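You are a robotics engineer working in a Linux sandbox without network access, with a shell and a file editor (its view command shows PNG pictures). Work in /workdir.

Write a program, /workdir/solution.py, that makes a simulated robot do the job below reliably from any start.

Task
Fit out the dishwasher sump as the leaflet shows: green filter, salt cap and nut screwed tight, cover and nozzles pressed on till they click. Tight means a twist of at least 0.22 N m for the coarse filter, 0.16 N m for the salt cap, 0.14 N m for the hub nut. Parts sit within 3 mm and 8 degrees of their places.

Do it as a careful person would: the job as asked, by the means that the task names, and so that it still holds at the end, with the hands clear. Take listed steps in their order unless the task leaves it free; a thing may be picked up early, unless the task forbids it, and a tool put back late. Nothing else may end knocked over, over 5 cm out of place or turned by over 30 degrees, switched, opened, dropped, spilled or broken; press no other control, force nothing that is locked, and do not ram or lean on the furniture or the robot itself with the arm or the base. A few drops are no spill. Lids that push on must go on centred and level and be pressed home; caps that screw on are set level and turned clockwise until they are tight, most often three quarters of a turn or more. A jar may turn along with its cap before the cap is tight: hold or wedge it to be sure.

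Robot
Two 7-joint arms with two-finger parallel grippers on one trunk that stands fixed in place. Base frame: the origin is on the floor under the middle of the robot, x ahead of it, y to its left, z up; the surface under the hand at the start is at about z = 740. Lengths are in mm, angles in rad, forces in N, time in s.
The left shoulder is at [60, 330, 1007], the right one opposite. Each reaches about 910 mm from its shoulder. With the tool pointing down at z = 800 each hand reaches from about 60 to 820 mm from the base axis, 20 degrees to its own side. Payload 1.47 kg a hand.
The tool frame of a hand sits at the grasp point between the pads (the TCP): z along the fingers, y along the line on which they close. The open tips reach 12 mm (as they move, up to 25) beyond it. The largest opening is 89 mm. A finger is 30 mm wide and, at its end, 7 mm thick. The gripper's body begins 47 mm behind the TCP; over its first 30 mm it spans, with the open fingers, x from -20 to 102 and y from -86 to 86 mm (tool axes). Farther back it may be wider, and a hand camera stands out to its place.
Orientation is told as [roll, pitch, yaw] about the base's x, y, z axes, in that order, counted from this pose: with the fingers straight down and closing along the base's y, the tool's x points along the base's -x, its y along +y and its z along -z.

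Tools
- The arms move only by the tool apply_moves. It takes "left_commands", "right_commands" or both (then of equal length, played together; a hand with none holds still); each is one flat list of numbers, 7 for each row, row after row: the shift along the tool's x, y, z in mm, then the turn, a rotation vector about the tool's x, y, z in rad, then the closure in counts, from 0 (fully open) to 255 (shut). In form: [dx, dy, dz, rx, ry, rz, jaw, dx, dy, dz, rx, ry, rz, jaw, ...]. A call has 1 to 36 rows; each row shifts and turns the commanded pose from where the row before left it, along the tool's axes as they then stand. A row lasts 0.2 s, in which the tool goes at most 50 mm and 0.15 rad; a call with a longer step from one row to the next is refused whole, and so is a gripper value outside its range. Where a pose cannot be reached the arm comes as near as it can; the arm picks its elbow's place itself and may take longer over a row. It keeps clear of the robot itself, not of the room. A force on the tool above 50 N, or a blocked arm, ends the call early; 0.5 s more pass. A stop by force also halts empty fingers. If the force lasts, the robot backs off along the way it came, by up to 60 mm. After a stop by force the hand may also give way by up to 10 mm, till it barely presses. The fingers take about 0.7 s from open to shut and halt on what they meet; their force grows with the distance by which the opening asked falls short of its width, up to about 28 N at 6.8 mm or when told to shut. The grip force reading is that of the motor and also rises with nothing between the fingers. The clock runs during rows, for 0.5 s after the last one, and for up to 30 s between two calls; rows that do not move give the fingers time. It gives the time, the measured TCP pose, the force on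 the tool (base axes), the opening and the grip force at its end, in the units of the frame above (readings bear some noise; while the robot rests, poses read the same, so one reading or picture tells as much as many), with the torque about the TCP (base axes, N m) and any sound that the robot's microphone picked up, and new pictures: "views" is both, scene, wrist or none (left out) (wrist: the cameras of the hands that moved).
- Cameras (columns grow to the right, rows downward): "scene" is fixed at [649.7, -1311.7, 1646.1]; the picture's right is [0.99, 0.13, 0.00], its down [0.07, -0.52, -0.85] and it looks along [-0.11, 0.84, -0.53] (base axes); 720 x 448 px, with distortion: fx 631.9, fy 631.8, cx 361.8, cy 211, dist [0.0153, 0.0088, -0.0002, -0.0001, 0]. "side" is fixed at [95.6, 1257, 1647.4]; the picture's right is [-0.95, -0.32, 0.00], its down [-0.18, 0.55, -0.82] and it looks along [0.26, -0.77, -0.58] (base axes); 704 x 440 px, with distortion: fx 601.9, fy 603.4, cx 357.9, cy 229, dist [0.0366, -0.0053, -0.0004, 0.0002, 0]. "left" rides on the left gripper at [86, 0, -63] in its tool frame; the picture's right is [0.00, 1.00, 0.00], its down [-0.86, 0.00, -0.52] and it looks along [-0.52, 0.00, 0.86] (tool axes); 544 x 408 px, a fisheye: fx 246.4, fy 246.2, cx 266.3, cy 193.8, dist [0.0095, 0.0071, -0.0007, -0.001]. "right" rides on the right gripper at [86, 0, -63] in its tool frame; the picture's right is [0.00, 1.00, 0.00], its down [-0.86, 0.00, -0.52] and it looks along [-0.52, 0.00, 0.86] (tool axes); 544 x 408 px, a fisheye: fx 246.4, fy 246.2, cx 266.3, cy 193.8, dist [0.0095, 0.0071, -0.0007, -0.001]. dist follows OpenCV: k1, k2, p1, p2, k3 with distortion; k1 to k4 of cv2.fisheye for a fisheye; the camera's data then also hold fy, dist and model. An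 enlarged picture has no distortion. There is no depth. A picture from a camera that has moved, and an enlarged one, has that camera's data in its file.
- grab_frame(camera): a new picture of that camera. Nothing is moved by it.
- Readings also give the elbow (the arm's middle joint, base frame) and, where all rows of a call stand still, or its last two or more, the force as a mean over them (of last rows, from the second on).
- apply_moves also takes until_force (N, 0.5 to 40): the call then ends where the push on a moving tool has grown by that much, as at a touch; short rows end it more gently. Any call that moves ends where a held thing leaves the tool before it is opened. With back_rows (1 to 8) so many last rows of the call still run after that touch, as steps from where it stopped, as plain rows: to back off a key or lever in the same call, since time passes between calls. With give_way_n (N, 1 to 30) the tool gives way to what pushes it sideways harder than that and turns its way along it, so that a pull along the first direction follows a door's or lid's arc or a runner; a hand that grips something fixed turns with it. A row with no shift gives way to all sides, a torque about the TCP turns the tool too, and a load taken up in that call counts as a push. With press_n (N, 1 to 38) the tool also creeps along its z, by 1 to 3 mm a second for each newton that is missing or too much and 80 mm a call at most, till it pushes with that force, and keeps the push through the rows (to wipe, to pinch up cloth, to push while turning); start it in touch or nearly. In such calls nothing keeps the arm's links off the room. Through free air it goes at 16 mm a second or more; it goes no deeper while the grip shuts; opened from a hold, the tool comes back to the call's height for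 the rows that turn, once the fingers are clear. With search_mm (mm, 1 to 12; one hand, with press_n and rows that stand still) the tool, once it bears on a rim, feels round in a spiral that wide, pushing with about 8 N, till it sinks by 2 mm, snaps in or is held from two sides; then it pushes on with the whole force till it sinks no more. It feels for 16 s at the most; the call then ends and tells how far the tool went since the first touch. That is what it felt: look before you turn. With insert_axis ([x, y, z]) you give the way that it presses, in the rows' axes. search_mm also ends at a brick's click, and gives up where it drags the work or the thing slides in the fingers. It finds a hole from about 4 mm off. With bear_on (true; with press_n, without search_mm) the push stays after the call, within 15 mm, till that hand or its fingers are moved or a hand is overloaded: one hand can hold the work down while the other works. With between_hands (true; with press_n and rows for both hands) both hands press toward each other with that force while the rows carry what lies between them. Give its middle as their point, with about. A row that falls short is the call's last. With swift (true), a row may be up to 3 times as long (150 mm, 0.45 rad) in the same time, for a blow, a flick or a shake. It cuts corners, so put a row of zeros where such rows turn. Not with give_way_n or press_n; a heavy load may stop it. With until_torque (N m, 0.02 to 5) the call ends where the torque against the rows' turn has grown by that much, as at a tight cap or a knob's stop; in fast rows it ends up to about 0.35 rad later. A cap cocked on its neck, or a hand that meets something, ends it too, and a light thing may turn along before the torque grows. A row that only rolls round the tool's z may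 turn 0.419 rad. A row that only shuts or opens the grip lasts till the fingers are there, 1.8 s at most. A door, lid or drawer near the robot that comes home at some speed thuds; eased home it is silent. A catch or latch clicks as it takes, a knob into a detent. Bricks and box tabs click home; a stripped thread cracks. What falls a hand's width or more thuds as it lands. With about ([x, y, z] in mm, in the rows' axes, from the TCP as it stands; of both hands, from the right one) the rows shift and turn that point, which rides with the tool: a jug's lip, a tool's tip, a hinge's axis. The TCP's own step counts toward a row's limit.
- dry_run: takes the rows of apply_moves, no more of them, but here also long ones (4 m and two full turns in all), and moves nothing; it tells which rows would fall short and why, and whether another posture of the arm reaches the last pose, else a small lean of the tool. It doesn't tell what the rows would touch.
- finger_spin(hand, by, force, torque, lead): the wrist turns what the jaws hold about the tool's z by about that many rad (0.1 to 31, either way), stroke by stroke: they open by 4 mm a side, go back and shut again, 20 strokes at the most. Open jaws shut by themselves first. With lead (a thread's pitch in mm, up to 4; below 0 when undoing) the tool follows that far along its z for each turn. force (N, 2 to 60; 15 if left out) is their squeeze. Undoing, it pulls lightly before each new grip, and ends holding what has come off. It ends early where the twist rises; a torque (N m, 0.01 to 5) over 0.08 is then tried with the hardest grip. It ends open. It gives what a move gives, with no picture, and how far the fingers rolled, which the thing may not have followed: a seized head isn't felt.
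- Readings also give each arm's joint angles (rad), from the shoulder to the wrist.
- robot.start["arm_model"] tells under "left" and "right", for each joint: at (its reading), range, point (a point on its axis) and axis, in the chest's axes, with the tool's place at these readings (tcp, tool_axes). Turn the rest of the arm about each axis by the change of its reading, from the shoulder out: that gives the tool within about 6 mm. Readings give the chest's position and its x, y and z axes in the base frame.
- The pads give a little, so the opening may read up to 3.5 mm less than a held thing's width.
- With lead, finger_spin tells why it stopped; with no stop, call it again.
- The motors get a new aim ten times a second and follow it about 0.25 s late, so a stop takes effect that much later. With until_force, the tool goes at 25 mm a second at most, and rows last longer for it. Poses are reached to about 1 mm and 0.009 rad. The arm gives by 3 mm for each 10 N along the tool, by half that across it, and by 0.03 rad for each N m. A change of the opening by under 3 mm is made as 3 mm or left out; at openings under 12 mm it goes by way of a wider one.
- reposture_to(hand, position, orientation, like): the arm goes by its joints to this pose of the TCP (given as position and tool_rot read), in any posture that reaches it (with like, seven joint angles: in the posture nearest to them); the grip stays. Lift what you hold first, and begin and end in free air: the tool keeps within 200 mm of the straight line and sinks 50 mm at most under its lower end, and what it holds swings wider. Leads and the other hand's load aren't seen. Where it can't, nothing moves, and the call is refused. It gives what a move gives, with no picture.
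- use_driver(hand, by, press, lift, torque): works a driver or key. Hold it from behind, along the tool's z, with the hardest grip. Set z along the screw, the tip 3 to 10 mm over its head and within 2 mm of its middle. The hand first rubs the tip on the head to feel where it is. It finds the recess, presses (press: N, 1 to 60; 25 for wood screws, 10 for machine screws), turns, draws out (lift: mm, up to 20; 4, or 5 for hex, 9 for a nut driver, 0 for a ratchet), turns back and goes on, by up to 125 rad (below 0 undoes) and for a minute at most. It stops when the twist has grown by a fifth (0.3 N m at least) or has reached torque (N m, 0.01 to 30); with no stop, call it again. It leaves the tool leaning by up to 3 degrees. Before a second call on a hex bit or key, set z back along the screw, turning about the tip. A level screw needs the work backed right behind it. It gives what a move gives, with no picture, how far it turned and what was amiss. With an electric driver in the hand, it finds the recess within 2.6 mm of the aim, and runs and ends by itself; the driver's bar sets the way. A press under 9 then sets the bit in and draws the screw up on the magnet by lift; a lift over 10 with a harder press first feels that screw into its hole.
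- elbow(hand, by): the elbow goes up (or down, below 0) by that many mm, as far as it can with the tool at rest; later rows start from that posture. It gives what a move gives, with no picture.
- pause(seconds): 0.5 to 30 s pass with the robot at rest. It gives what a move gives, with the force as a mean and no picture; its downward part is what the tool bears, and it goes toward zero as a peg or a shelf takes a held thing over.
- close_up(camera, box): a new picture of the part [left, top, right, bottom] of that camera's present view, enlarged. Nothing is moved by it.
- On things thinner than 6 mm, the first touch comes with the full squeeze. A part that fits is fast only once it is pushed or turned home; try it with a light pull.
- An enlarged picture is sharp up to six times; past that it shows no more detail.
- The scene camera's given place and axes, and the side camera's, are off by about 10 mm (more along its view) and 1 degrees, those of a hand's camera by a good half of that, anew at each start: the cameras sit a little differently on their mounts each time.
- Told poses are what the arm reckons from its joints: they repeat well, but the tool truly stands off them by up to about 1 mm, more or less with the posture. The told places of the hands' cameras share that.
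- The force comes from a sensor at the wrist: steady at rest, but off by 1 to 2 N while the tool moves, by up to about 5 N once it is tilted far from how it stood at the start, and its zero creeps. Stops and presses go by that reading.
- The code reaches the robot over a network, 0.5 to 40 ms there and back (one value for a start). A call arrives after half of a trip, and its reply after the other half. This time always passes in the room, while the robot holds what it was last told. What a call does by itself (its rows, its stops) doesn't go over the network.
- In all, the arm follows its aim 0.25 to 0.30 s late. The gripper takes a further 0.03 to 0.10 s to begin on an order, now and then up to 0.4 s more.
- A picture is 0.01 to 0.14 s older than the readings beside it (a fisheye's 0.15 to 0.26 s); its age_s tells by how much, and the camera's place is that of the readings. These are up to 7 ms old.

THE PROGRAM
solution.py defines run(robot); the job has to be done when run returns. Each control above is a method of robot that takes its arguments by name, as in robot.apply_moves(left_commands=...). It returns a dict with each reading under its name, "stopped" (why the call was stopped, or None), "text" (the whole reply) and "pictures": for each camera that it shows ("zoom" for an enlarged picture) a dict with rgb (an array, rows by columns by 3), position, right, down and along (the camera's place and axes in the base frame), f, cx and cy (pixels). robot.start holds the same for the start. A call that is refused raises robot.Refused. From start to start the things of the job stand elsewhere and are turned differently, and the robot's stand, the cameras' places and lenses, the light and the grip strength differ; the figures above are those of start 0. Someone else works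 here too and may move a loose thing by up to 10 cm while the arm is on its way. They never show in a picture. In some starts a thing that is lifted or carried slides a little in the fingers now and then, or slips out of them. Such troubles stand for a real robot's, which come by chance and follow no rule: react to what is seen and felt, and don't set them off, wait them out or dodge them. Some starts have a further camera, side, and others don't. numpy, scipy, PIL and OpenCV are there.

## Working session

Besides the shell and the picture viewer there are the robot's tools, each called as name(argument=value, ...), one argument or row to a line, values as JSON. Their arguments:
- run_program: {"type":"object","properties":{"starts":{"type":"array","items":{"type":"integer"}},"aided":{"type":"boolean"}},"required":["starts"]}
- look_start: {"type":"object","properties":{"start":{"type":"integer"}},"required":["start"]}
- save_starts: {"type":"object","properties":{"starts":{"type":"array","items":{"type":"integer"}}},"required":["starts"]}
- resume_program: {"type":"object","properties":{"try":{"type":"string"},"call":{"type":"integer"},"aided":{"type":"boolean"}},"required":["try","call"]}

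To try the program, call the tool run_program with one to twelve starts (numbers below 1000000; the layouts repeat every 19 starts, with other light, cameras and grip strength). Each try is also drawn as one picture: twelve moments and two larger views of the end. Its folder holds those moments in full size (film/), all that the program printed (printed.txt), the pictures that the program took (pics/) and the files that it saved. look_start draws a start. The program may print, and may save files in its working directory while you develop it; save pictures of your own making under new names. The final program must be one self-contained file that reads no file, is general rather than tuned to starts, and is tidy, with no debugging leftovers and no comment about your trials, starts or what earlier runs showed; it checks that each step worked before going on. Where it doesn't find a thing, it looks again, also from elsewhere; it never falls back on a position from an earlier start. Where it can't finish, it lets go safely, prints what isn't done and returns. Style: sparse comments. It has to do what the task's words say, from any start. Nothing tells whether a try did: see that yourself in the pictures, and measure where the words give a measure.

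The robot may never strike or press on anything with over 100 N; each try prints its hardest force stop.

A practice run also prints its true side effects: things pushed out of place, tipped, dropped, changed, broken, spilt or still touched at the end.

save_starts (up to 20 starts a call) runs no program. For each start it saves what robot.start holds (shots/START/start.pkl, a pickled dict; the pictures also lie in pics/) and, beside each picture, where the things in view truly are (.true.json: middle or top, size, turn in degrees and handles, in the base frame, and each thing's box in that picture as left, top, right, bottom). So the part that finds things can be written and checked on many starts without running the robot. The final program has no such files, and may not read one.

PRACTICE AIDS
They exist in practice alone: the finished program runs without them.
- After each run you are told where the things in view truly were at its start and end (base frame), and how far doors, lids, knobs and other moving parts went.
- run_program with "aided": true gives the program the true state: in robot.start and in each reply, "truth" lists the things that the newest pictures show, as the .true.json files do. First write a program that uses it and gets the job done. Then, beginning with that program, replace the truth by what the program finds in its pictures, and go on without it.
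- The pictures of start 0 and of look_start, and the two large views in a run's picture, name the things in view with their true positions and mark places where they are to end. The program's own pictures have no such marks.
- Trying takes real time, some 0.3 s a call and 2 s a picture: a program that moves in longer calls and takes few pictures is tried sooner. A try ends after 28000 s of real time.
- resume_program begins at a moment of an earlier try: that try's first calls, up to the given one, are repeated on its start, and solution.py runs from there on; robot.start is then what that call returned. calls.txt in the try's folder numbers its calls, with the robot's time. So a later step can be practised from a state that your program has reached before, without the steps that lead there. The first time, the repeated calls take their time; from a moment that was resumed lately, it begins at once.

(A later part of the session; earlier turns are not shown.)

```bash
cd /workdir && cat src/g_job.py
```

```text
# ---------------------------------------------------------------- the job

# where round its place a part is tried, in turn
NUDGES = [0 * Z] + [r * heading(k * TAU / 6 + r) for r in (1.2, 2.4) for k in range(6)]

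# how far a carried part, or a nozzle, is likely to have moved along and about the tool's axes
HELD = {False: ((0.3, 0.1, 2), (0.01, 0.05, 0.01)), True: ((1, 0.1, 0.3), (0.01, 0.03, 0.01))}


class Job(Cell):
    def seats(self, part, count):
        """The poses in which a part can be set on its place."""
        kind, sump = part.kind, self.the(SUMP)
        if kind in NOZZLES:
            arm = self.the(SPRAY_ARM)
            used = [thing.place.p[0] for thing in self.things if thing.base is arm]
            free = [x for x in NOZZLES[kind] if all(abs(x - other) > 10 for other in used)]
            frame = arm.pose if arm.base else sump.pose @ Pose(SPRAY_ARM.seat)
            sockets = [frame(x * X + kind.seat) for x in free[:2] if abs(x) == abs(free[0])]
            return [pose for socket in sockets for pose in turns_of(kind, Pose(socket), count)]
        pitch, turns = kind.thread[:2] if kind.thread else (0, 0)
        return turns_of(kind, (sump.pose @ Pose(kind.seat) + pitch * turns * Z).spun(TAU * turns), count)

    def setting(self, hand, terrain, part, hold, count=24):
        """The best stance in which the hand sets a part on its place, of so many turns of the part."""
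        stances = []
        for seat in self.seats(part, count):
            lead = STANDOFF * Z - 65 * unit((seat @ hold.tool).axis * [1, 1, 0]) if part.kind in NOZZLES else STANDOFF * Z
            stances.append(hold.on(seat, lead=lead))
        return self.choose(hand, terrain, stances)

    def settings(self, terrain, part):
        """(hold, stance at the seat) for the holds with which either hand can fit the part, cheapest first."""
        found = [(hold, self.setting(hand, terrain, part, hold))
                 for hand in self.hands for hold in upright_holds(part.kind, (0, 0.2, -0.2))]
        found = sorted((each for each in found if each[1]), key=lambda each: each[1].cost)
        return [each for each in found if each[1].slack > 0.2] or found

    def grasp(self, terrain, kind, pose, settings):
        """The best grasp from which a part at this pose goes straight to its place, or None."""
        if angle(pose.axis, Z) > 0.7 and kind not in NOZZLES:
            return None
        best, lead = None, 20 * (Z if lies(pose) else pose.axis)
        for hold, setting in settings:
            stances = [hold.on(each, setting.cost - hold.cost, lead) for each in turns_of(kind, pose)]
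            best = self.choose(setting.hand, terrain, stances, best.cost if best else np.inf) or best
        return best

    def clearings(self, terrain, kind, shoulders, near):
        """Flat, free points of the table and the boards that these shoulders reach with ease, the best first."""
        plain, inland, found = terrain.plain[::CELL, ::CELL], ndimage.binary_erosion(self.table, iterations=15), []
        for floor in (TABLE, TABLE + BOARD):
            room = CELL * ndimage.distance_transform_edt(inland & (np.abs(plain - floor) < 1.5)) - min(kind.shape.radius, 50)
            for cell in 10 * np.argwhere(room[::10, ::10] > 10):
                point = np.array([*(CORNER + CELL * cell), floor])
                strain = sum(max(0, abs(norm((point - shoulder)[:2]) - 460) - 140) for shoulder in shoulders)
                strain += max(0, 250 - norm((point - self.the(SUMP).pose([*TOWER, 0]))[:2]))
                found.append((strain / 25 - min(room[tuple(cell)], 55) / 12 + norm(point - near) / 400, point))
        points = []
        for _, point in sorted(found, key=lambda each: each[0]):
            if all(norm(point - other) > 45 for other in points):
                points.append(point)
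            if len(points) == 8:
                break
        return points

    def releases(self, hand, terrain, kind, hold, points):
        """The stances in which the hand can put a held part down at these points, cheapest first."""
        stances, lands = [], landing(kind, hold)
        for (rank, point), yaw in itertools.product(enumerate(points), np.arange(12) * TAU / 12) if lands else ():
            pose = Pose(point, turn(yaw * Z)) @ lands[1]
            under = pose(kind.shape.points)
            if terrain.height(under, 5).max() < point[2] + 2 and terrain.height(under).min() > point[2] - 2:
                stances.append(hold.on(pose + 1.0 * Z, lands[0] + 0.4 * rank, STANDOFF * Z))
        self.rate(hand, terrain, stances)
        return sorted((stance for stance in stances if stance.cost < np.inf), key=lambda stance: stance.cost)

    def detour(self, part, settings):
        """A grasp and a release that leave the part where, and the way up, it can be taken for fitting; or None."""
        kind, pose, terrain = part.kind, part.pose, self.terrain(part)
        if part.tilt < 0.7 and kind not in NOZZLES:
            holds = upright_holds(kind, (0, 0.2, -0.2, 0.4, -0.4, 0.6, -0.6))
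            stances = [hold.on(each, 0, 20 * pose.axis) for hold in holds for each in turns_of(kind, pose)]
        else:
            holds = lying_holds(kind, part.tilt if lies(pose) else np.pi * (part.tilt > 1)) if kind.waist else []
            skews = (0, 0.3, -0.3, 0.6, -0.6, 0.9, -0.9)[:7 if kind in NOZZLES else 3]
            stances = [hold.on(each.turned(turn(skew * Z), each(kind.waist[1] * Z)), 5 * abs(skew), 20 * Z)
                       for hold, each, skew in itertools.product(holds, turns_of(kind, pose, 4), skews) if abs(skew) < hold.gape / 13]
        room = self.undercut(part.centre, part)
        sidelong = [stance.sidelong(terrain, room, pose(kind.shape.points)) for stance in stances if isinstance(room, Undercut)]
        stances = [stance for stance in stances if stance.crowding(terrain) < np.inf] + [stance for stance in sidelong if stance]
        landings = {hold: landing(kind, hold) for hold in {stance.hold for stance in stances}}
        options = []
        for hand in self.hands:
            left = [stance for stance in stances if landings[stance.hold]]
            for _ in range(3):
                grasp = self.choose(hand, room, [stance.dearer(landings[stance.hold][0]) for stance in left])
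                if grasp:
                    options.append(grasp)
                    left = [stance for stance in left if norm(turn_of(stance.hold.tool.R @ grasp.hold.tool.R.T)) > 0.1]
        for grasp in sorted(options, key=lambda stance: stance.cost):
            shoulders = [grasp.hand.shoulder] + [setting.hand.shoulder for _, setting in settings[:1]]
            points = self.clearings(terrain, kind, shoulders, part.centre)
            for release in self.releases(grasp.hand, terrain, kind, grasp.hold, points)[:10]:
                tilt = min(kind.tilts, key=lambda tilt: abs(tilt - angle(release.part.axis, Z)))
                floor = float(terrain.height(release.part.p))
                rest = resting(kind.shape, tilt, bearing(release.part.axis), *release.part(kind.shape.centre)[:2], floor)
                rest = rest.spun(release.part.yaw - rest.yaw) if tilt == 0 else rest
                if not settings or tilt != kind.tilts[0] or self.grasp(terrain, kind, rest, settings):
                    return grasp, release

    def pick(self, part, grasp):
        hand, kind = grasp.hand, part.kind
        hand.set_jaws(grasp.width + grasp.gape)
        self.travel(hand, grasp.tool + (grasp.lead + 20 * Z), grasp.joints)
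        if hand.play(line(hand.aim, grasp.tool + grasp.lead, 5) + line(grasp.tool + grasp.lead, grasp.tool, 4), until_force=6):
            self.bumps.append(part.centre)
            raise Setback(f"the fingers met something beside the {kind.name}")
        self.bumps.clear()
        hand.rest()
        view = self.look(hand, part.centre, min(kind.shape.radius + 8, 90), part)
        pose, agreement = fit(kind.shape, part.pose, [view], (2,) + FINE, doubt((2, 2, 0.2), (0.005, 0.005, 0.03)))
        if len(view.edges(kind.shape, part.pose)[0]) < 30:
            pose = part.pose
        elif agreement < SEEN:
            raise Setback(f"the {kind.name} is no longer where it was")
        error = (grasp.tool.p + pose(kind.shape.centre) - part.centre - hand.pose.p) * [1, 1, 0]
        if norm(error) > 0.8:
            hand.move(hand.aim + error)
        hand.set_jaws(0)
        if abs(hand.width - grasp.width) > min(0.5 * grasp.width, 6):
            raise Setback(f"the fingers did not close on the {kind.name}")
        hand.load, hand.hold = part, Stance(pose.inv() @ hand.pose, hand.width, grasp.gape, leeway=1.5)
        part.put(pose)
        hand.go(hand.aim + grasp.lead, hand.aim + (grasp.lead + 15 * Z), pace=10)

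    def check_grip(self, hand, shift, twist):
        """Measures how the load sits in the fingers, given how far it may have moved along the tool's axes.

        True if it has slid much further than that.
        """
        kind, hold = hand.load.kind, hand.hold
        hand.rest()
        view = self.look(hand, hand.carried(kind.shape.centre), min(kind.shape.radius + 8, 90), hand.load)
        guess = view.tool @ hold.tool.inv()
        pose, agreement = fit(kind.shape, guess, [view], (2,) + FINE, doubt(shift, twist, view.tool.R))
        if agreement < max(SEEN, 0.8 * hold.agreement):
            pads = view.tool([0, 0, reach(hand.width) - 6])
            guesses = [guess.turned(turn(a * view.tool.R[:, 1]), pads) + -drop * Z for a in (0, -0.2, 0.2) for drop in (0, 3, 6, 10)]
            pose, agreement = max([(pose, agreement + 0.05)] + [
                fit(kind.shape, each, [view], (3, 2) + FINE, doubt((3, 0.3, 3), (0.02, 0.2, 0.02), view.tool.R)) for each in guesses],
                key=lambda each: each[1])
        if agreement < SEEN + 0.05:
            raise Setback(f"the {kind.name} has moved in the fingers")
        hold.tool, hold.agreement = pose.inv() @ view.tool, agreement
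        return norm(pose.p - guess.p) > 3 or angle(pose.axis, guess.axis) > 0.07

    def let_go(self, hand, base=None):
        part, pose = hand.load, hand.carried
        hand.load = None
        part.put(pose, base)
        hand.set_jaws(hand.hold.width + hand.hold.gape)
        hand.go(hand.aim + 30 * Z, pace=10)

    def put_down(self, hand, release):
        self.travel(hand, release.tool + release.lead, release.joints)
        hand.tare()
        hand.move(release.tool + -2.5 * Z, 3, until_force=4)
        hand.ease_off()
        self.let_go(hand)

    def unload(self, hand):
        part, terrain = hand.load, self.terrain(hand.load)
        points = self.clearings(terrain, part.kind, [hand.shoulder], hand.aim.p)
        releases = self.releases(hand, terrain, part.kind, hand.hold, points)
        if not releases:
            raise Setback(f"no place was found to put the {part.kind.name} down")
        self.put_down(hand, releases[0])

    def shift(self, part, settings=()):
        """Moves a loose part to a free place. False if no way to do that is found."""
        plan = self.detour(part, settings)
        if plan:
            self.pick(part, plan[0])
            self.put_down(plan[0].hand, plan[1])
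        return bool(plan)

    def bring_out(self, part):
        """Moves a part into the open if it would be hemmed in once the parts before it are on the sump."""
        kind, sump = part.kind, self.the(SUMP)
        earlier = [Thing(each, sump.pose @ Pose(each.seat)) for each in STEPS[:STEPS.index(kind)] if each not in NOZZLES]
        settings, later = self.settings(self.terrain(part), part), self.terrain(part, besides=earlier)
        grasp = self.grasp(later, kind, part.pose, settings)
        if (not grasp or grasp.crowding(later)) and self.study(self.nearest(part.centre), part):
            self.shift(part, settings)

    def drag(self, part):
        """Draws a part into the open with the shut fingertips pressed on its top. False if they can't get there."""
        terrain, points = self.terrain(part), part.pose(part.kind.shape.points)
        floor, tops = points[:, 2].min(), points[points[:, 2] > points[:, 2].max() - 0.6]
        tops += 3 * unit(tops.mean(0) - tops)
        ground = Terrain(self.others(part), TABLE * ndimage.binary_erosion(self.table, iterations=10).repeat(CELL, 0).repeat(CELL, 1))

        def hemmed(way):
            passed = ground.height(points + np.linspace(0.2, 1, 5)[:, None, None] * way) - floor
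            if ((passed > 3) & (passed < DECK - 10)).any() or np.median(passed, axis=1).min() < -10:
                return np.inf
            beside = sum(np.clip(terrain.height(points + way, margin) - floor, 0, DECK).mean() for margin in (5, 15, 50))
            return beside + norm(way) * (1 + np.clip(passed, 0, DECK).mean()) / 8

        tips = [(0, 0), (0, 12), (0, -12)] + [(lean, -PAD * np.sign(lean)) for lean in (0.3, -0.3, 0.6, -0.6)]
        touches = [Stance(pinch(0, top, tool_down(yaw, lean), offset, 0), 0, 0, 2 * abs(lean) + abs(offset) / 20)
                   for top in tops[::len(tops) // 12 + 1] for yaw in np.arange(16) * TAU / 16 for lean, offset in tips]
        touches = [touch for touch in touches if touch.crowding(terrain) < np.inf]
        ways = [r * heading(k * TAU / 16) for r in (12, 20, 30, 45, 65, 90) for k in range(16)]
        ways = sorted((way for way in ways if hemmed(way) < hemmed(0 * Z)),
                      key=lambda way: hemmed(way) + 20 * self.daring * self.dice.random())
        for way, hand in itertools.product(ways[:20], self.hands):
            stance = self.choose(hand, terrain, [Stance(touch.tool, 0, 0, touch.cost, way) for touch in touches])
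            if stance:
                break
        else:
            return False
        hand.set_jaws(0)
        self.travel(hand, stance.tool + STANDOFF * Z, stance.joints)
        hand.go(stance.tool + 5 * Z, pace=10)
        hand.tare()
        hand.sink(stance.tool.p[2], 3)
        steps = int(norm(way) / 4)
        for _ in range(steps):
            if norm(hand.felt[:2]) < 10 and hand.pose.p[2] > stance.tool.p[2] - 3:
                hand.bear(4, way / steps, 0)
        part.put(part.pose + (hand.pose.p - stance.tool.p) * [1, 1, 0])
        hand.go(hand.aim + STANDOFF * Z, pace=10)
        return True

    def dislodge(self, part, settings):
        """Shifts a part, if need be with the spray arm turned aside; or shifts a part that hems it in; or drags it out."""
        arm = self.the(SPRAY_ARM)
        if self.shift(part, settings):
            return
        if arm.base and norm((part.centre - arm.pose.p)[:2]) < 280:
            self.turn_arm(bearing(arm.base.pose.local(part.centre) - SPRAY_ARM.seat) + np.pi / 2, 0.2)
            if self.shift(part, settings):
                return
        gaps = {thing: np.linalg.norm(thing.pose(thing.kind.shape.points) - part.centre, axis=1).min() - part.kind.shape.radius
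                for thing in self.others(part) if thing.kind in STEPS and not thing.base}
< truncated lines 250-340 >
...sump.pose @ seat, sump)

    def plug(self, hand):
        """Slides the held nozzle into its socket, which gives way if it is met head on, and presses it in."""
        part, arm = hand.load, self.the(SPRAY_ARM)
        planned = self.bring(hand, 0)
        seat = Pose(arm.pose.local(planned.p), turn((planned.yaw - arm.pose.yaw) * Z))
        views = [self.look(hand, arm.pose(seat([0, 0, 9])), 50, arm)]
        self.sight_arm(views, 0.2)
        upright = turn((arm.pose @ seat).yaw * Z)
        hand.go(Pose(arm.pose(seat.p), upright) @ hand.hold.tool + STANDOFF * Z, pace=20)
        hand.rest()
        views.append(self.look(hand, arm.pose(seat([0, 0, 9])), 28, arm))
        socket, agreement = fit(SOCKET, arm.pose @ seat, views, (2,) + FINE, doubt((3, 3, 0.7), 0.001))
        if agreement < SEEN:
            raise Setback("the socket was not seen")
        goal, outward = Pose(socket.p, upright) @ hand.hold.tool, unit((socket.p - arm.pose.p) * [1, 1, 0])
        hand.go(goal + (18 * Z - 4 * outward), pace=10)
        hand.tare()
        hand.sink(goal.p[2] + 9, 2.5, 12)
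        touch, clicks = hand.pose.p[2], hand.clicks
        for _ in range(5):
            if -hand.felt @ outward < 3 or touch - hand.pose.p[2] < 1:
                hand.bear(4.5, 1.4 * outward, 0)
        hand.sink(touch - 9, 8)
        if touch - hand.pose.p[2] < 2.5:
            raise Setback(f"the {part.kind.name} did not find its socket")
        if hand.clicks == clicks:
            hand.sink(touch - 9, 18, 7)
        hand.ease_off()
        part.fast = hand.clicks > clicks
        arm.put(arm.pose.spun(wrap(bearing(hand.carried.p - arm.pose.p) - bearing(outward))), arm.base)
        self.let_go(hand, arm)
        part.put(arm.pose @ seat, arm)

    def inspect(self, part, play):
        """Makes sure that a part sits level on its place, at most `play` above it. If not, it counts as loose again."""
        kind, base, radius, views = part.kind, part.base, part.kind.shape.radius, []
        hand = min(self.hands, key=lambda hand: norm(hand.aim.p - part.centre))
        for _ in range(2):
            seen = [unit(part.centre - view.camera.p) for view in views]
            self.go_see(hand, part.centre, 145 + 1.1 * radius, lambda tool, ray: sum(unlike(ray, other) for other in seen), part)
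            if kind in NOZZLES:
                self.sight_arm([self.look(hand, part.centre, 60, base, part)], 0.3)
            else:
                self.sight_sump(hand, part.centre)
            if part.fast and kind.clicks:
                return
            views.append(self.look(hand, part.centre, radius + 20, part))
            seat = base.pose @ Pose([*part.place.p[:2], kind.seat[2]], part.place.R)
            spins = np.arange(0, TAU / kind.folds, 0.3) if kind is IMPELLER else [0]
            pose, agreement = max((fit(kind.shape, seat.spun(a) + rise * Z, views, (2,) + FINE, doubt((0.6, 0.6, 3), (0.05, 0.05, 0.2)))
                                   for a in spins for rise in np.arange(0, play, 3)), key=lambda each: each[1])
            off = seat.local(pose.p)
            if agreement > SEEN and norm(off[:2]) < 2.2 and -3 < off[2] < play and angle(pose.axis, seat.axis) < 0.08:
                part.put(seat.spun(pose.yaw - seat.yaw) + max(off[2], 0) * Z, base)
                return
        part.put(part.pose, base if part.fast else None)
        raise Setback(f"the {kind.name} does not sit on its place")

    def either(self, terrain, holds, *poses):
        """The best stance in which either hand takes a thing at the first of these poses, and can go on to the last."""
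        options = []
        for hand in self.hands:
            first, last = ([hold.on(pose, lead=STANDOFF * Z) for hold in holds] for pose in (poses[0], poses[-1]))
            self.rate(hand, terrain, first + last)
            options += [(a.cost + b.cost, a) for a, b in zip(first, last)
                        if a.cost + b.cost < np.inf and hand.chain.slack(hand.chain.near([b.tool], a.joints))[0] > 0.1]
        if not options:
            raise Setback("neither hand reaches the work")
        return min(options, key=lambda each: each[0])[1]

    def press_home(self, part):
        """Pushes a part that sits on its place down with the shut fingers till it clicks."""
        holds = [Stance(pinch(0, part.kind.height * Z, tool_down(yaw), 0, 0), 0) for yaw in np.arange(12) * TAU / 12]
        stance = self.either(self.terrain(part), holds, Pose(part.pose.p))
        hand = stance.hand
        hand.set_jaws(0)
        self.travel(hand, stance.tool + stance.lead, stance.joints)
        hand.go(stance.tool + 8 * Z, pace=10)
        hand.tare()
        clicks = hand.clicks
        hand.sink(stance.tool.p[2], 33, 24)
        hand.ease_off()
        part.fast = hand.clicks > clicks
        hand.go(stance.tool + stance.lead, pace=10)

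    def screw(self, part):
        """Turns a cap that sits on its thread clockwise, stroke by stroke, till it is tight."""
        kind, sump = part.kind, self.the(SUMP)
        pitch, turns, needed, given = kind.thread
        hold, terrain = upright_holds(kind, [0])[0], self.terrain(part)
        hold.gape, hold.cost = 52 if kind.folds else 12, 0
        strokes = []
        for hand in self.hands:
            stances = [hold.on(part.pose.spun(-a), lead=STANDOFF * Z) for a in np.arange(48) * TAU / 48]
            free = [stance.crowding(terrain) < np.inf for stance in stances]
            self.rate(hand, terrain, stances)
            for k, stance in enumerate(stances):
                if stance.cost < np.inf:
                    run = next((n for n in range(48) if not free[(k + n) % 48]), 48) - 1
                    room = 2.85 - hand.chain.sense * stance.joints[6]
                    strokes.append((min(run * TAU / 48, room, 5.0), stance))
        if not strokes:
            raise Setback(f"the {kind.name} is out of reach")
        sweep, stance = max(strokes, key=lambda each: each[0] - 0.5 * each[1].cost)
        hand = stance.hand
        hand.set_jaws(hold.width + hold.gape)
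        self.travel(hand, stance.tool + stance.lead, stance.joints)
        hand.rest()
        self.sight_sump(hand, part.pose.p)
        first = stance.part.yaw

        def grip_at(a):
            return Pose(part.pose.p, turn((first - a) * Z)) @ hold.tool

        if hand.move(grip_at(0), 4, until_force=6):
            raise Setback(f"the fingers met the {kind.name}")
        turned = skip = done = 0.0
        for _ in range(int(TAU * (turns + 1) / min(sweep, 1.8)) + 3):
            now, skip = skip + done, (first - part.pose.yaw + 0.02) % np.pi - 0.02 if kind.folds else 0
            hand.go(*(grip_at(a) for a in np.linspace(now, skip, int(abs(now - skip) / 0.13) + 2)[1:]))
            hand.set_jaws(0)
            if abs(hand.width - hold.width + 1) > 3:
                raise Setback(f"the fingers did not close on the {kind.name}")
            bare, done, stopped = hand.twist, 0.0, None
            while not stopped and done < sweep - skip - 0.02:
                ahead = TAU * turns - 0.5 - turned - done
                by = min(sweep - skip - done, ahead if ahead > 0.05 else 1.0)
                before = hand.pose
                steps = np.linspace(0, by, int(by / (0.14 if ahead > 0.05 else 0.04)) + 2)[1:]
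                stopped = hand.play([hand.aim.spun(a) + -pitch * a / TAU * Z for a in steps], until_torque=0.6 * needed)
                done += (turn_of(before.R.T @ hand.pose.R)[2]) % TAU if stopped else by
            for _ in range(18 if stopped else 0):
                if hand.twist - bare > given:
                    break
                hand.play([hand.aim.spun(a) for a in np.array([1, 2, 3]) * (0.008 if kind.folds else 0.011)])
            strain = hand.twist
            hand.set_jaws(hold.width + hold.gape)
            turned += done
            drop = min(pitch * done / TAU, max(0, part.place.p[2] - kind.seat[2]))
            part.put(part.pose.spun(-done) + -drop * Z, sump)
            if stopped and strain - hand.twist > 1.25 * needed:
                print(f"The {kind.name} is tight at {strain - hand.twist:.2f} N m.")
                part.fast = True
                hand.go(hand.aim + 30 * Z, pace=10)
                return
        raise Setback(f"the {kind.name} did not get tight")

    def regain(self):
        """Finds the sump anew, and the spray arm on it."""
        sump, arm = self.the(SUMP), self.the(SPRAY_ARM)
        views = self.circle(self.nearest(sump.centre), sump.centre, 190, 320, sump, arm)
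        pose, agreement = fit(SUMP.shape, sump.pose, views, (6, 4, 3, 2) + FINE[:-2], doubt((10, 10, 0.4), (0.001, 0.001, 0.1)))
        if agreement < SEEN:
            pose = self.find_fixture(self.survey(), SUMP)
        sump.put(Pose(pose.p, turn(pose.yaw * Z)))
        if arm.base:
            self.sight_arm(views, np.pi / 2)

    def turn_arm(self, goal, limit):
        """Turns the spray arm on its hub till it lies at this angle to the sump."""
        arm, sump = self.the(SPRAY_ARM), self.the(SUMP)
        holds = [Stance(pinch(width, np.array([x, 0, 4]), tool_down(yaw), 0, 0), width, 14, (115 - abs(x)) / 40)
                 for x, width in ((115, 30.7), (-115, 30.7), (75, 36.7), (-75, 36.7)) for yaw in (0, np.pi)]
        for _ in range(7):
            self.regain()
            error = np.clip(wrap(sump.pose.yaw + goal - arm.pose.yaw, np.pi), -0.7, 0.7)
            if abs(error) < limit:
                return
            terrain = self.terrain(arm, *(thing for thing in self.things if thing.base is arm))
            level = Pose(arm.pose.p, turn(arm.pose.yaw * Z))
            grasp = self.either(terrain, holds, level, level.spun(error))
            hand = grasp.hand
            hand.set_jaws(grasp.width + grasp.gape)
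            self.travel(hand, grasp.tool + grasp.lead, grasp.joints)
            if hand.move(grasp.tool, 4, until_force=5):
                raise Setback("the fingers met the spray arm")
            hand.set_jaws(0)
            hand.play([grasp.tool.turned(turn(a * Z), level.p) for a in np.linspace(0, error, int(abs(error) / 0.03) + 2)[1:]])
            hand.set_jaws(grasp.width + grasp.gape)
            hand.go(hand.aim + STANDOFF * Z, pace=10)
            arm.put(arm.pose.spun(error), sump)
        raise Setback("the spray arm would not stay as it was turned")

    def look_on_place(self, part):
        """Finds out whether a part that got away over its place has dropped onto it. A nozzle is sought there as a loose one."""
        kind, radius = part.kind, part.kind.shape.radius
        seat = min(self.seats(part, 1), key=lambda seat: norm(seat.p - part.centre))
        if norm((seat.p - part.centre)[:2]) > 50:
            return
        if kind in NOZZLES:
            part.put(seat + kind.entry * Z)
            return
        views = self.circle(self.nearest(seat.p), seat(kind.shape.centre), radius + 18, 145 + 1.1 * radius, part)
        spins = np.arange(0, TAU / kind.folds, 0.3) if kind in (IMPELLER, COARSE_FILTER) else [0]
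        guesses = [seat.spun(a) + rise * Z for a in spins for rise in (0, 4, 8)]
        pose, score = best_fit(kind, guesses, views, doubt((1, 1, 3), (0.05, 0.05, 0.2)), 0.3)
        if score > (0.35 if kind is SPRAY_ARM else 0.72):
            part.put(seat.spun(pose.yaw - seat.yaw), self.the(SUMP))

    def fit_part(self, part):
        kind = part.kind
        if part.lost:
            self.look_on_place(part)
        if not part.base:
            (self.plug if kind in NOZZLES else self.insert)(self.take(part))
        if (kind.thread or kind.clicks) and not part.fast:
            self.inspect(part, 12 if kind.thread else 9)
            (self.screw if kind.thread else self.press_home)(part)
        self.inspect(part, 2.7)

    def withdraw(self):
        """Gets the hands off the work and empty."""
        for hand in self.hands:
            if hand.load and hand.load.lost:
                hand.load.place, hand.load = Pose([*hand.carried.p[:2], TABLE]), None
            if hand.aim.p[2] < TABLE + 200:
                if not hand.load and hand.jaw > 250 and hand.width > 1:
                    hand.set_jaws(hand.width + 10)
                hand.move(hand.aim + 40 * Z, 10)
            if hand.load:
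                self.unload(hand)

    def persist(self, step, *arguments, attempts=8):
        for attempt in range(attempts):
            try:
                self.daring = 0.5 * attempt
                if self.upset:
                    self.withdraw()
                if self.upset and self.unknown == TABLE:
                    self.regain()
                self.upset = False
                return step(*arguments)
            except Setback as setback:
                trouble, self.upset = setback, True
                print(f"Setback: {setback}.")
        raise trouble

    def retire(self):
        self.withdraw()
        for hand in self.hands:
            self.park(hand)

    def get_bearings(self):
        self.things, self.unknown = [], FURNITURE
        for hand in self.hands:
            self.park(hand)
        atlas = self.survey()
        self.table = atlas.table()
        rear = atlas.xs > atlas.xs[self.table.any(1).argmax()] + 380
        furnished = rear[:, None] & ~ndimage.binary_dilation(self.table, iterations=8)
        self.room = np.where(furnished, FURNITURE, TABLE).repeat(CELL, 0).repeat(CELL, 1)
        for kind in FIXTURES[:2]:
            self.things.append(Thing(kind, self.find_fixture(atlas, kind)))
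        self.unknown = TABLE + 75
        for hand in self.hands:
            self.calibrate(hand)
        for view in atlas.views:
            del view.shares
        atlas = Atlas(atlas.views)
        for kind in FIXTURES[2:]:
            self.things.append(Thing(kind, self.find_fixture(atlas, kind)))
        self.find_parts(atlas)
        self.unknown = TABLE

    def do(self, kind):
        sump = self.the(SUMP)
        loose = [thing for thing in self.things if thing.kind in STEPS and not thing.base]
        for part in loose if kind in (STEPS[0], SPRAY_ARM) else ():
            beside = np.abs(sump.pose.local(part.centre)[:2]) - [149, 90]
            if part.kind is not kind and not part.lost and norm(np.maximum(beside, 0)) < 100:
                with contextlib.suppress(Setback):
                    self.persist(self.bring_out, part, attempts=2)
        self.persist(self.fit_part, min(loose, key=lambda part: (part.kind is not kind, part.lost, norm(part.centre - sump.centre))))


def run(robot):
    job, left = Job(robot), list(STEPS)
    try:
        job.persist(job.get_bearings, attempts=3)
        while left:
            job.do(left[0])
            left.pop(0)
        job.persist(job.turn_arm, 0, 0.012)
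    except Setback as setback:
        print(f"Gave up: {setback}. Not done: {', '.join(kind.name for kind in left) or 'lining up the spray arm'}.")
    try:
        job.persist(job.retire, attempts=3)
    except Setback:
        print("The hands could not be drawn back.")
```

run_program(
  starts=[193,194,196,201,204,205],
)

```text
start 193: the program ran to its end; ended at 1733 s after 1372 calls; force stops 0; side effects: none; picture: runs/070_start193/film.png
truly, at the start (base frame, mm): dishwasher sump middle [480.0, 80.0, 805.0], turned -89.0 degrees; pump impeller middle [312.0, 81.0, 750.0], turned 27.0 degrees; check valve middle [264.0, 424.0, 751.0], turned 103.0 degrees; sieve plate middle [555.0, 519.0, 757.0], turned 163.0 degrees; fine filter middle [424.0, 529.0, 774.0], turned 32.0 degrees; bearing ring middle [460.0, -255.0, 757.0], turned -90.0 degrees; spare spray arm middle [455.0, -413.0, 755.0], turned -42.0 degrees; pump cover middle [312.0, 294.0, 760.0], turned 70.0 degrees; coarse filter middle [481.0, 332.0, 778.0], turned -167.0 degrees; salt cap middle [308.0, 182.0, 749.0], turned -163.0 degrees; hub nut middle [466.0, -95.0, 748.0], turned -76.0 degrees; orange nozzle middle [315.0, -136.0, 757.0], turned -107.0 degrees; teal nozzle middle [282.0, -33.0, 749.0], turned 29.0 degrees; teal nozzle middle [592.0, -50.0, 749.0], turned 86.0 degrees; teal nozzle middle [315.0, 18.0, 749.0], turned -29.0 degrees; teal nozzle middle [509.0, -224.0, 757.0], turned -168.0 degrees
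truly, at the end (base frame, mm): dishwasher sump middle [480.0, 80.0, 805.0], turned -89.0 degrees; pump impeller middle [438.0, 43.0, 810.0], turned 33.0 degrees; check valve middle [438.0, -13.0, 804.0], turned 177.0 degrees; sieve plate middle [466.0, 135.0, 809.0], turned -90.0 degrees; fine filter middle [466.0, 135.0, 784.0], turned -39.0 degrees; bearing ring middle [540.0, 80.0, 842.0], turned -59.0 degrees; spare spray arm middle [540.0, 80.0, 853.0], turned 90.0 degrees; pump cover middle [438.0, 43.0, 813.0], turned 46.0 degrees; coarse filter middle [467.0, 135.0, 804.0], turned -89.0 degrees; salt cap middle [535.0, -2.0, 809.0], turned -49.0 degrees; hub nut middle [540.0, 81.0, 870.0], turned 122.0 degrees; orange nozzle middle [540.0, 215.0, 863.0], turned 158.0 degrees; teal nozzle middle [541.0, -14.0, 863.0], turned 177.0 degrees; teal nozzle middle [540.0, 135.0, 863.0], turned -37.0 degrees; teal nozzle middle [540.0, 26.0, 863.0], turned -168.0 degrees; teal nozzle middle [540.0, 175.0, 863.0], turned -160.0 degrees
The salt cap is tight at 0.29 N m.
The coarse filter is tight at 0.47 N m.
The hub nut is tight at 0.22 N m.
DROPPED teal nozzle [539. 132. 862.]
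Setback: the teal nozzle slipped from the fingers.
DROPPED orange nozzle [538. 211. 868.]
Setback: the orange nozzle slipped from the fingers.

start 194: the program ran to its end; ended at 1746 s after 1404 calls; force stops 0; side effects: none; picture: runs/070_start194/film.png
truly, at the start (base frame, mm): dishwasher sump middle [648.0, -87.0, 805.0], turned 177.0 degrees; pump impeller middle [439.0, 283.0, 755.0], turned -3.0 degrees; check valve middle [468.0, -29.0, 754.0], turned -166.0 degrees; sieve plate middle [713.0, 146.0, 761.0], turned -13.0 degrees; fine filter middle [573.0, 345.0, 778.0], turned 39.0 degrees; bearing ring middle [630.0, -395.0, 757.0], turned -90.0 degrees; spare spray arm middle [619.0, -485.0, 756.0], turned 0.0 degrees; pump cover middle [439.0, 64.0, 752.0], turned -15.0 degrees; coarse filter middle [598.0, 220.0, 778.0], turned 70.0 degrees; salt cap middle [695.0, 352.0, 754.0], turned 46.0 degrees; hub nut middle [475.0, -576.0, 748.0], turned 154.0 degrees; orange nozzle middle [444.0, -237.0, 749.0], turned 27.0 degrees; teal nozzle middle [441.0, -100.0, 749.0], turned 92.0 degrees; teal nozzle middle [654.0, -279.0, 757.0], turned -154.0 degrees; teal nozzle middle [483.0, -74.0, 749.0], turned -167.0 degrees; teal nozzle middle [413.0, -145.0, 749.0], turned -10.0 degrees
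truly, at the end (base frame, mm): dishwasher sump middle [648.0, -88.0, 805.0], turned 176.0 degrees; pump impeller middle [615.0, -43.0, 810.0], turned -49.0 degrees; check valve middle [559.0, -40.0, 804.0], turned -168.0 degrees; sieve plate middle [703.0, -78.0, 809.0], turned -4.0 degrees; fine filter middle [704.0, -78.0, 784.0], turned -24.0 degrees; bearing ring middle [644.0, -148.0, 842.0], turned -66.0 degrees; spare spray arm middle [644.0, -148.0, 853.0], turned -4.0 degrees; pump cover middle [615.0, -43.0, 813.0], turned -14.0 degrees; coarse filter middle [704.0, -79.0, 804.0], turned -5.0 degrees; salt cap middle [563.0, -137.0, 809.0], turned 156.0 degrees; hub nut middle [645.0, -148.0, 870.0], turned 21.0 degrees; orange nozzle middle [779.0, -157.0, 863.0], turned -107.0 degrees; teal nozzle middle [739.0, -154.0, 863.0], turned -24.0 degrees; teal nozzle middle [699.0, -151.0, 863.0], turned -67.0 degrees; teal nozzle middle [589.0, -144.0, 863.0], turned 55.0 degrees; teal nozzle middle [549.0, -142.0, 863.0], turned -103.0 degrees
The salt cap is tight at 0.25 N m.
The coarse filter is tight at 0.52 N m.
The hub nut is tight at 0.30 N m.
DROPPED teal nozzle [ 593. -144.  867.]
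Setback: the teal nozzle slipped from the fingers.
DROPPED teal nozzle [ 736. -155.  863.]
Setback: the teal nozzle slipped from the fingers.

start 196: the program ran to its end; ended at 1866 s after 1468 calls; force stops 0; side effects: none; picture: runs/070_start196/film.png
truly, at the start (base frame, mm): dishwasher sump middle [440.0, -11.0, 805.0], turned 85.0 degrees; pump impeller middle [471.0, 487.0, 756.0], turned 67.0 degrees; check valve middle [361.0, 217.0, 762.0], turned 139.0 degrees; sieve plate middle [492.0, 381.0, 764.0], turned -87.0 degrees; fine filter middle [288.0, 180.0, 774.0], turned 97.0 degrees; bearing ring middle [427.0, -297.0, 757.0], turned -89.0 degrees; spare spray arm middle [373.0, -450.0, 755.0], turned 142.0 degrees; pump cover middle [267.0, 67.0, 752.0], turned -143.0 degrees; coarse filter middle [381.0, 376.0, 778.0], turned -53.0 degrees; salt cap middle [240.0, 284.0, 757.0], turned 134.0 degrees; hub nut middle [253.0, -5.0, 748.0], turned -72.0 degrees; orange nozzle middle [383.0, -237.0, 757.0], turned -110.0 degrees; teal nozzle middle [314.0, -303.0, 757.0], turned 48.0 degrees; teal nozzle middle [263.0, -251.0, 757.0], turned 159.0 degrees; teal nozzle middle [479.0, -255.0, 757.0], turned -118.0 degrees; teal nozzle middle [520.0, -206.0, 757.0], turned 162.0 degrees
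truly, at the end (base frame, mm): dishwasher sump middle [440.0, -10.0, 805.0], turned 85.0 degrees; pump impeller middle [486.0, 22.0, 810.0], turned -13.0 degrees; check valve middle [491.0, 77.0, 804.0], turned 129.0 degrees; sieve plate middle [449.0, -66.0, 809.0], turned -95.0 degrees; fine filter middle [448.0, -67.0, 784.0], turned 97.0 degrees; bearing ring middle [380.0, -6.0, 842.0], turned -48.0 degrees; spare spray arm middle [380.0, -5.0, 853.0], turned -95.0 degrees; pump cover middle [486.0, 22.0, 813.0], turned -125.0 degrees; coarse filter middle [448.0, -66.0, 804.0], turned -95.0 degrees; salt cap middle [393.0, 76.0, 809.0], turned -12.0 degrees; hub nut middle [380.0, -5.0, 870.0], turned 98.0 degrees; orange nozzle middle [369.0, -139.0, 863.0], turned -62.0 degrees; teal nozzle middle [388.0, 89.0, 863.0], turned 117.0 degrees; teal nozzle middle [373.0, -100.0, 863.0], turned 146.0 degrees; teal nozzle middle [385.0, 50.0, 863.0], turned 130.0 degrees; teal nozzle middle [376.0, -60.0, 863.0], turned -142.0 degrees
The salt cap is tight at 0.27 N m.
The coarse filter is tight at 0.47 N m.
The hub nut is tight at 0.25 N m.
DROPPED teal nozzle [376. -56. 872.]
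Setback: the teal nozzle slipped from the fingers.
DROPPED orange nozzle [387. 126. 871.]
Setback: the orange nozzle slipped from the fingers.

start 201: the program ran to its end; ended at 1888 s after 1471 calls; force stops 0; side effects: none; picture: runs/070_start201/film.png
truly, at the start (base frame, mm): dishwasher sump middle [537.0, -77.0, 805.0], turned -87.0 degrees; pump impeller middle [695.0, 170.0, 750.0], turned 98.0 degrees; check valve middle [309.0, 334.0, 751.0], turned 70.0 degrees; sieve plate middle [600.0, 260.0, 764.0], turned -90.0 degrees; fine filter middle [423.0, 424.0, 770.0], turned -125.0 degrees; bearing ring middle [531.0, -426.0, 757.0], turned -89.0 degrees; spare spray arm middle [562.0, -543.0, 756.0], turned 172.0 degrees; pump cover middle [587.0, 374.0, 758.0], turned -111.0 degrees; coarse filter middle [498.0, 245.0, 778.0], turned -99.0 degrees; salt cap middle [371.0, 189.0, 757.0], turned -167.0 degrees; hub nut middle [465.0, -260.0, 748.0], turned 93.0 degrees; orange nozzle middle [386.0, -203.0, 749.0], turned -105.0 degrees; teal nozzle middle [603.0, -415.0, 757.0], turned -12.0 degrees; teal nozzle middle [323.0, -490.0, 749.0], turned 102.0 degrees; teal nozzle middle [560.0, -260.0, 749.0], turned -37.0 degrees; teal nozzle middle [332.0, -156.0, 749.0], turned -180.0 degrees
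truly, at the end (base frame, mm): dishwasher sump middle [537.0, -77.0, 805.0], turned -87.0 degrees; pump impeller middle [495.0, -115.0, 810.0], turned 64.0 degrees; check valve middle [498.0, -170.0, 804.0], turned -66.0 degrees; sieve plate middle [521.0, -23.0, 809.0], turned 93.0 degrees; fine filter middle [520.0, -22.0, 784.0], turned -177.0 degrees; bearing ring middle [596.0, -73.0, 842.0], turned -56.0 degrees; spare spray arm middle [597.0, -74.0, 853.0], turned -87.0 degrees; pump cover middle [496.0, -115.0, 813.0], turned 179.0 degrees; coarse filter middle [521.0, -22.0, 804.0], turned -88.0 degrees; salt cap middle [595.0, -156.0, 809.0], turned -47.0 degrees; hub nut middle [597.0, -74.0, 870.0], turned -69.0 degrees; orange nozzle middle [589.0, 61.0, 863.0], turned 71.0 degrees; teal nozzle middle [591.0, 21.0, 863.0], turned 161.0 degrees; teal nozzle middle [602.0, -168.0, 863.0], turned -120.0 degrees; teal nozzle middle [593.0, -19.0, 863.0], turned 65.0 degrees; teal nozzle middle [600.0, -128.0, 863.0], turned -161.0 degrees
Setback: the check valve would not stay as it was put.
The salt cap is tight at 0.27 N m.
The coarse filter is tight at 0.44 N m.
The hub nut is tight at 0.27 N m.
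DROPPED teal nozzle [596. -21. 870.]
Setback: the teal nozzle slipped from the fingers.

start 204: the program ran to its end; ended at 1467 s after 1223 calls; force stops 0; side effects: none; picture: runs/070_start204/film.png
truly, at the start (base frame, mm): dishwasher sump middle [464.0, 67.0, 805.0], turned -123.0 degrees; pump impeller middle [352.0, 459.0, 758.0], turned 151.0 degrees; check valve middle [483.0, 282.0, 762.0], turned 68.0 degrees; sieve plate middle [648.0, 469.0, 760.0], turned -131.0 degrees; fine filter middle [481.0, 538.0, 776.0], turned 14.0 degrees; bearing ring middle [508.0, -261.0, 757.0], turned -89.0 degrees; spare spray arm middle [588.0, -392.0, 756.0], turned -5.0 degrees; pump cover middle [620.0, 308.0, 760.0], turned 134.0 degrees; coarse filter middle [451.0, 378.0, 778.0], turned -170.0 degrees; salt cap middle [363.0, 341.0, 757.0], turned -44.0 degrees; hub nut middle [620.0, -167.0, 756.0], turned -79.0 degrees; orange nozzle middle [312.0, -297.0, 749.0], turned -31.0 degrees; teal nozzle middle [474.0, -94.0, 749.0], turned 145.0 degrees; teal nozzle middle [400.0, -341.0, 757.0], turned -93.0 degrees; teal nozzle middle [496.0, -324.0, 757.0], turned -15.0 degrees; teal nozzle middle [467.0, -186.0, 757.0], turned 62.0 degrees
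truly, at the end (base frame, mm): dishwasher sump middle [465.0, 67.0, 805.0], turned -123.0 degrees; pump impeller middle [409.0, 61.0, 810.0], turned 91.0 degrees; check valve middle [378.0, 13.0, 804.0], turned 30.0 degrees; sieve plate middle [483.0, 121.0, 809.0], turned -123.0 degrees; fine filter middle [483.0, 120.0, 784.0], turned -52.0 degrees; bearing ring middle [515.0, 34.0, 842.0], turned -61.0 degrees; spare spray arm middle [515.0, 35.0, 853.0], turned 57.0 degrees; pump cover middle [409.0, 61.0, 813.0], turned 99.0 degrees; coarse filter middle [484.0, 121.0, 804.0], turned -122.0 degrees; salt cap middle [465.0, -31.0, 809.0], turned 113.0 degrees; hub nut middle [515.0, 35.0, 870.0], turned 124.0 degrees; orange nozzle middle [588.0, 148.0, 863.0], turned -88.0 degrees; teal nozzle middle [545.0, 81.0, 863.0], turned -49.0 degrees; teal nozzle middle [566.0, 115.0, 863.0], turned 135.0 degrees; teal nozzle middle [464.0, -45.0, 863.0], turned -5.0 degrees; teal nozzle middle [485.0, -12.0, 863.0], turned -79.0 degrees
The salt cap is tight at 0.27 N m.
The coarse filter is tight at 0.44 N m.
The hub nut is tight at 0.29 N m.

start 205: the program ran to its end; ended at 1955 s after 1579 calls; force stops 0; side effects: none; picture: runs/070_start205/film.png
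truly, at the start (base frame, mm): dishwasher sump middle [515.0, 110.0, 805.0], turned -90.0 degrees; pump impeller middle [718.0, 425.0, 750.0], turned 128.0 degrees; check valve middle [647.0, 166.0, 754.0], turned 161.0 degrees; sieve plate middle [520.0, 566.0, 756.0], turned -88.0 degrees; fine filter middle [316.0, 547.0, 774.0], turned 86.0 degrees; bearing ring middle [507.0, -197.0, 757.0], turned -88.0 degrees; spare spray arm middle [563.0, -365.0, 754.0], turned -137.0 degrees; pump cover middle [469.0, 310.0, 760.0], turned -81.0 degrees; coarse filter middle [478.0, 419.0, 778.0], turned -89.0 degrees; salt cap middle [564.0, 370.0, 757.0], turned 92.0 degrees; hub nut middle [335.0, -73.0, 753.0], turned 88.0 degrees; orange nozzle middle [558.0, -108.0, 757.0], turned -9.0 degrees; teal nozzle middle [512.0, -130.0, 757.0], turned -132.0 degrees; teal nozzle middle [365.0, 79.0, 749.0], turned -162.0 degrees; teal nozzle middle [327.0, -234.0, 749.0], turned -43.0 degrees; teal nozzle middle [387.0, 116.0, 749.0], turned 72.0 degrees
truly, at the end (base frame, mm): dishwasher sump middle [515.0, 110.0, 805.0], turned -90.0 degrees; pump impeller middle [472.0, 75.0, 810.0], turned 86.0 degrees; check valve middle [472.0, 19.0, 804.0], turned 143.0 degrees; sieve plate middle [502.0, 165.0, 809.0], turned -90.0 degrees; fine filter middle [502.0, 166.0, 784.0], turned 10.0 degrees; bearing ring middle [575.0, 111.0, 842.0], turned -62.0 degrees; spare spray arm middle [575.0, 110.0, 853.0], turned -90.0 degrees; pump cover middle [472.0, 74.0, 813.0], turned -104.0 degrees; coarse filter middle [502.0, 165.0, 804.0], turned -92.0 degrees; salt cap middle [569.0, 28.0, 809.0], turned -120.0 degrees; hub nut middle [575.0, 110.0, 870.0], turned 176.0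 degrees; orange nozzle middle [575.0, 245.0, 863.0], turned -99.0 degrees; teal nozzle middle [575.0, 165.0, 863.0], turned 55.0 degrees; teal nozzle middle [575.0, 205.0, 864.0], turned 96.0 degrees; teal nozzle middle [575.0, 15.0, 863.0], turned -63.0 degrees; teal nozzle middle [575.0, 55.0, 863.0], turned -9.0 degrees
The salt cap is tight at 0.26 N m.
The coarse filter is tight at 0.66 N m.
The hub nut is tight at 0.31 N m.
DROPPED teal nozzle [574. 160. 870.]
Setback: the teal nozzle slipped from the fingers.
DROPPED teal nozzle [571. 161. 866.]
Setback: the teal nozzle slipped from the fingers.
DROPPED teal nozzle [583.  19. 869.]
Setback: the teal nozzle slipped from the fingers.
Setback: the teal nozzle can't be fitted with this grip.
DROPPED orange nozzle [585. -21. 867.]
Setback: the orange nozzle slipped from the fingers.
```

```bash
cd /workdir && awk '/===== teal nozzle/{f=1} f' runs/070_start205/log.txt | grep -E "=====|sink|SETBACK|DROPPED|inspect|press_home|heard" | cut -c1-190 | head -90; ls runs/070_start205 | grep -v '^v' 
```

```text
 809 1071.4 ===== teal nozzle cpu 101
 843 1108.8   DROPPED teal nozzle [573.9  160.36 869.75] tilt 0.2>30 yaw 10.5
 845 1111.2   ! SETBACK in plug the teal nozzle slipped from the fingers
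 900 1181.0     sink 2.5 N: at -1.3 felt [0.2 0.7 3.8] 
 914 1191.2     sink 8 N: at +3.5 felt [-0.2  2.2  9.2] 
 916 1192.6       . l apply 1  [562.5  52.9 881.6] F [-1.8  3.2  7.3] Tz -0.11 w 18.0 heard: snap
 916 1192.6     sink 18 N: at -1.5 felt [-0.6  2.2 10.2] CLICK
 922 1197.5 > inspect teal nozzle 2.7
 928 1204.7 ===== teal nozzle cpu 109
 965 1252.8   DROPPED teal nozzle [571.48 161.42 865.59] tilt 0.1>34 yaw 14.9
 967 1255.3   ! SETBACK in plug the teal nozzle slipped from the fingers
1034 1332.5     sink 2.5 N: at -2.7 felt [-0.5 -0.3  3.5] 
1050 1344.1     sink 8 N: at +3.2 felt [ 0.  -1.8  9.5] 
1052 1345.5       . r apply 1  [555.1 167.7 877.7] F [ 0.1 -1.3  9. ] Tz 0.21 w 17.6 heard: snap
1052 1345.5     sink 18 N: at -1.2 felt [ 1.1 -0.3 10.6] CLICK
1058 1350.5 > inspect teal nozzle 2.7
1065 1358.4 ===== teal nozzle cpu 116
1105 1401.6     sink 2.5 N: at -4.3 felt [ 0.1 -0.1  3. ] 
1120 1412.4     sink 8 N: at +2.6 felt [ 0.2 -0.8 10.1] 
1121 1413.2       . l apply 1  [563.1 221.8 876. ] F [-1.5  0.2  5.8] Tz 0.2 w 17.6 heard: snap
1121 1413.2     sink 18 N: at -0.7 felt [ 0.8 -0.6  7.4] CLICK
1126 1417.4 > inspect teal nozzle 2.7
1133 1424.8 ===== teal nozzle cpu 119
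1218 1535.7   DROPPED teal nozzle [583.29  18.93 869.28] tilt 0.1>99 yaw 25.0
1220 1538.3   ! SETBACK in plug the teal nozzle slipped from the fingers
1271 1599.4   ! SETBACK in plug the teal nozzle can't be fitted with this grip
1326 1667.8     sink 2.5 N: at -4.8 felt [-0.9  0.5  4.1] 
1340 1677.9     sink 8 N: at +2.9 felt [-0.4  1.4  9.7] 
1342 1679.4       . l apply 1  [567.6  10.7 875.1] F [-1.7  1.6  7.2] Tz -0.15 w 17.6 heard: snap
1342 1679.4     sink 18 N: at -1.3 felt [-0.7  0.9  9.8] CLICK
1347 1683.6 > inspect teal nozzle 2.7
1355 1693.0 ===== orange nozzle cpu 140
1393 1742.2   DROPPED orange nozzle [584.85 -20.52 867.01] tilt 0.1>-155 yaw 85.5
1395 1744.6   ! SETBACK in plug the orange nozzle slipped from the fingers
1450 1813.3     sink 2.5 N: at -7.3 felt [-0.6 -0.2  4.3] 
1464 1823.4     sink 8 N: at +2.4 felt [-0.4 -1.2  9.5] 
1466 1824.8       . l apply 1  [553.6 258.4 871.3] F [-2.4  0.6  8.9] Tz 0.09 w 18.0 heard: snap
1466 1824.8     sink 18 N: at -2.4 felt [-0.6 -0.1 11. ] CLICK
1472 1829.8 > inspect orange nozzle 2.7
1480 1841.0 ===== orange nozzle cpu 149
1523 1891.0     sink 2.5 N: at -6.6 felt [-0.2  0.9  2.7] 
1541 1904.0     sink 8 N: at +1.4 felt [-0.6  0.  10.6] 
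1542 1904.8       . r apply 1  [591.6 -40.  871.1] F [-1.2  0.3  8.4] Tz -0.24 w 17.6 heard: snap
1542 1904.8     sink 18 N: at -2.1 felt [0.3 0.6 8.9] CLICK
1547 1909.0 > inspect orange nozzle 2.7
calls.txt
dev.pkl
film
film.png
log.txt
pics
printed.txt
solution.py
```

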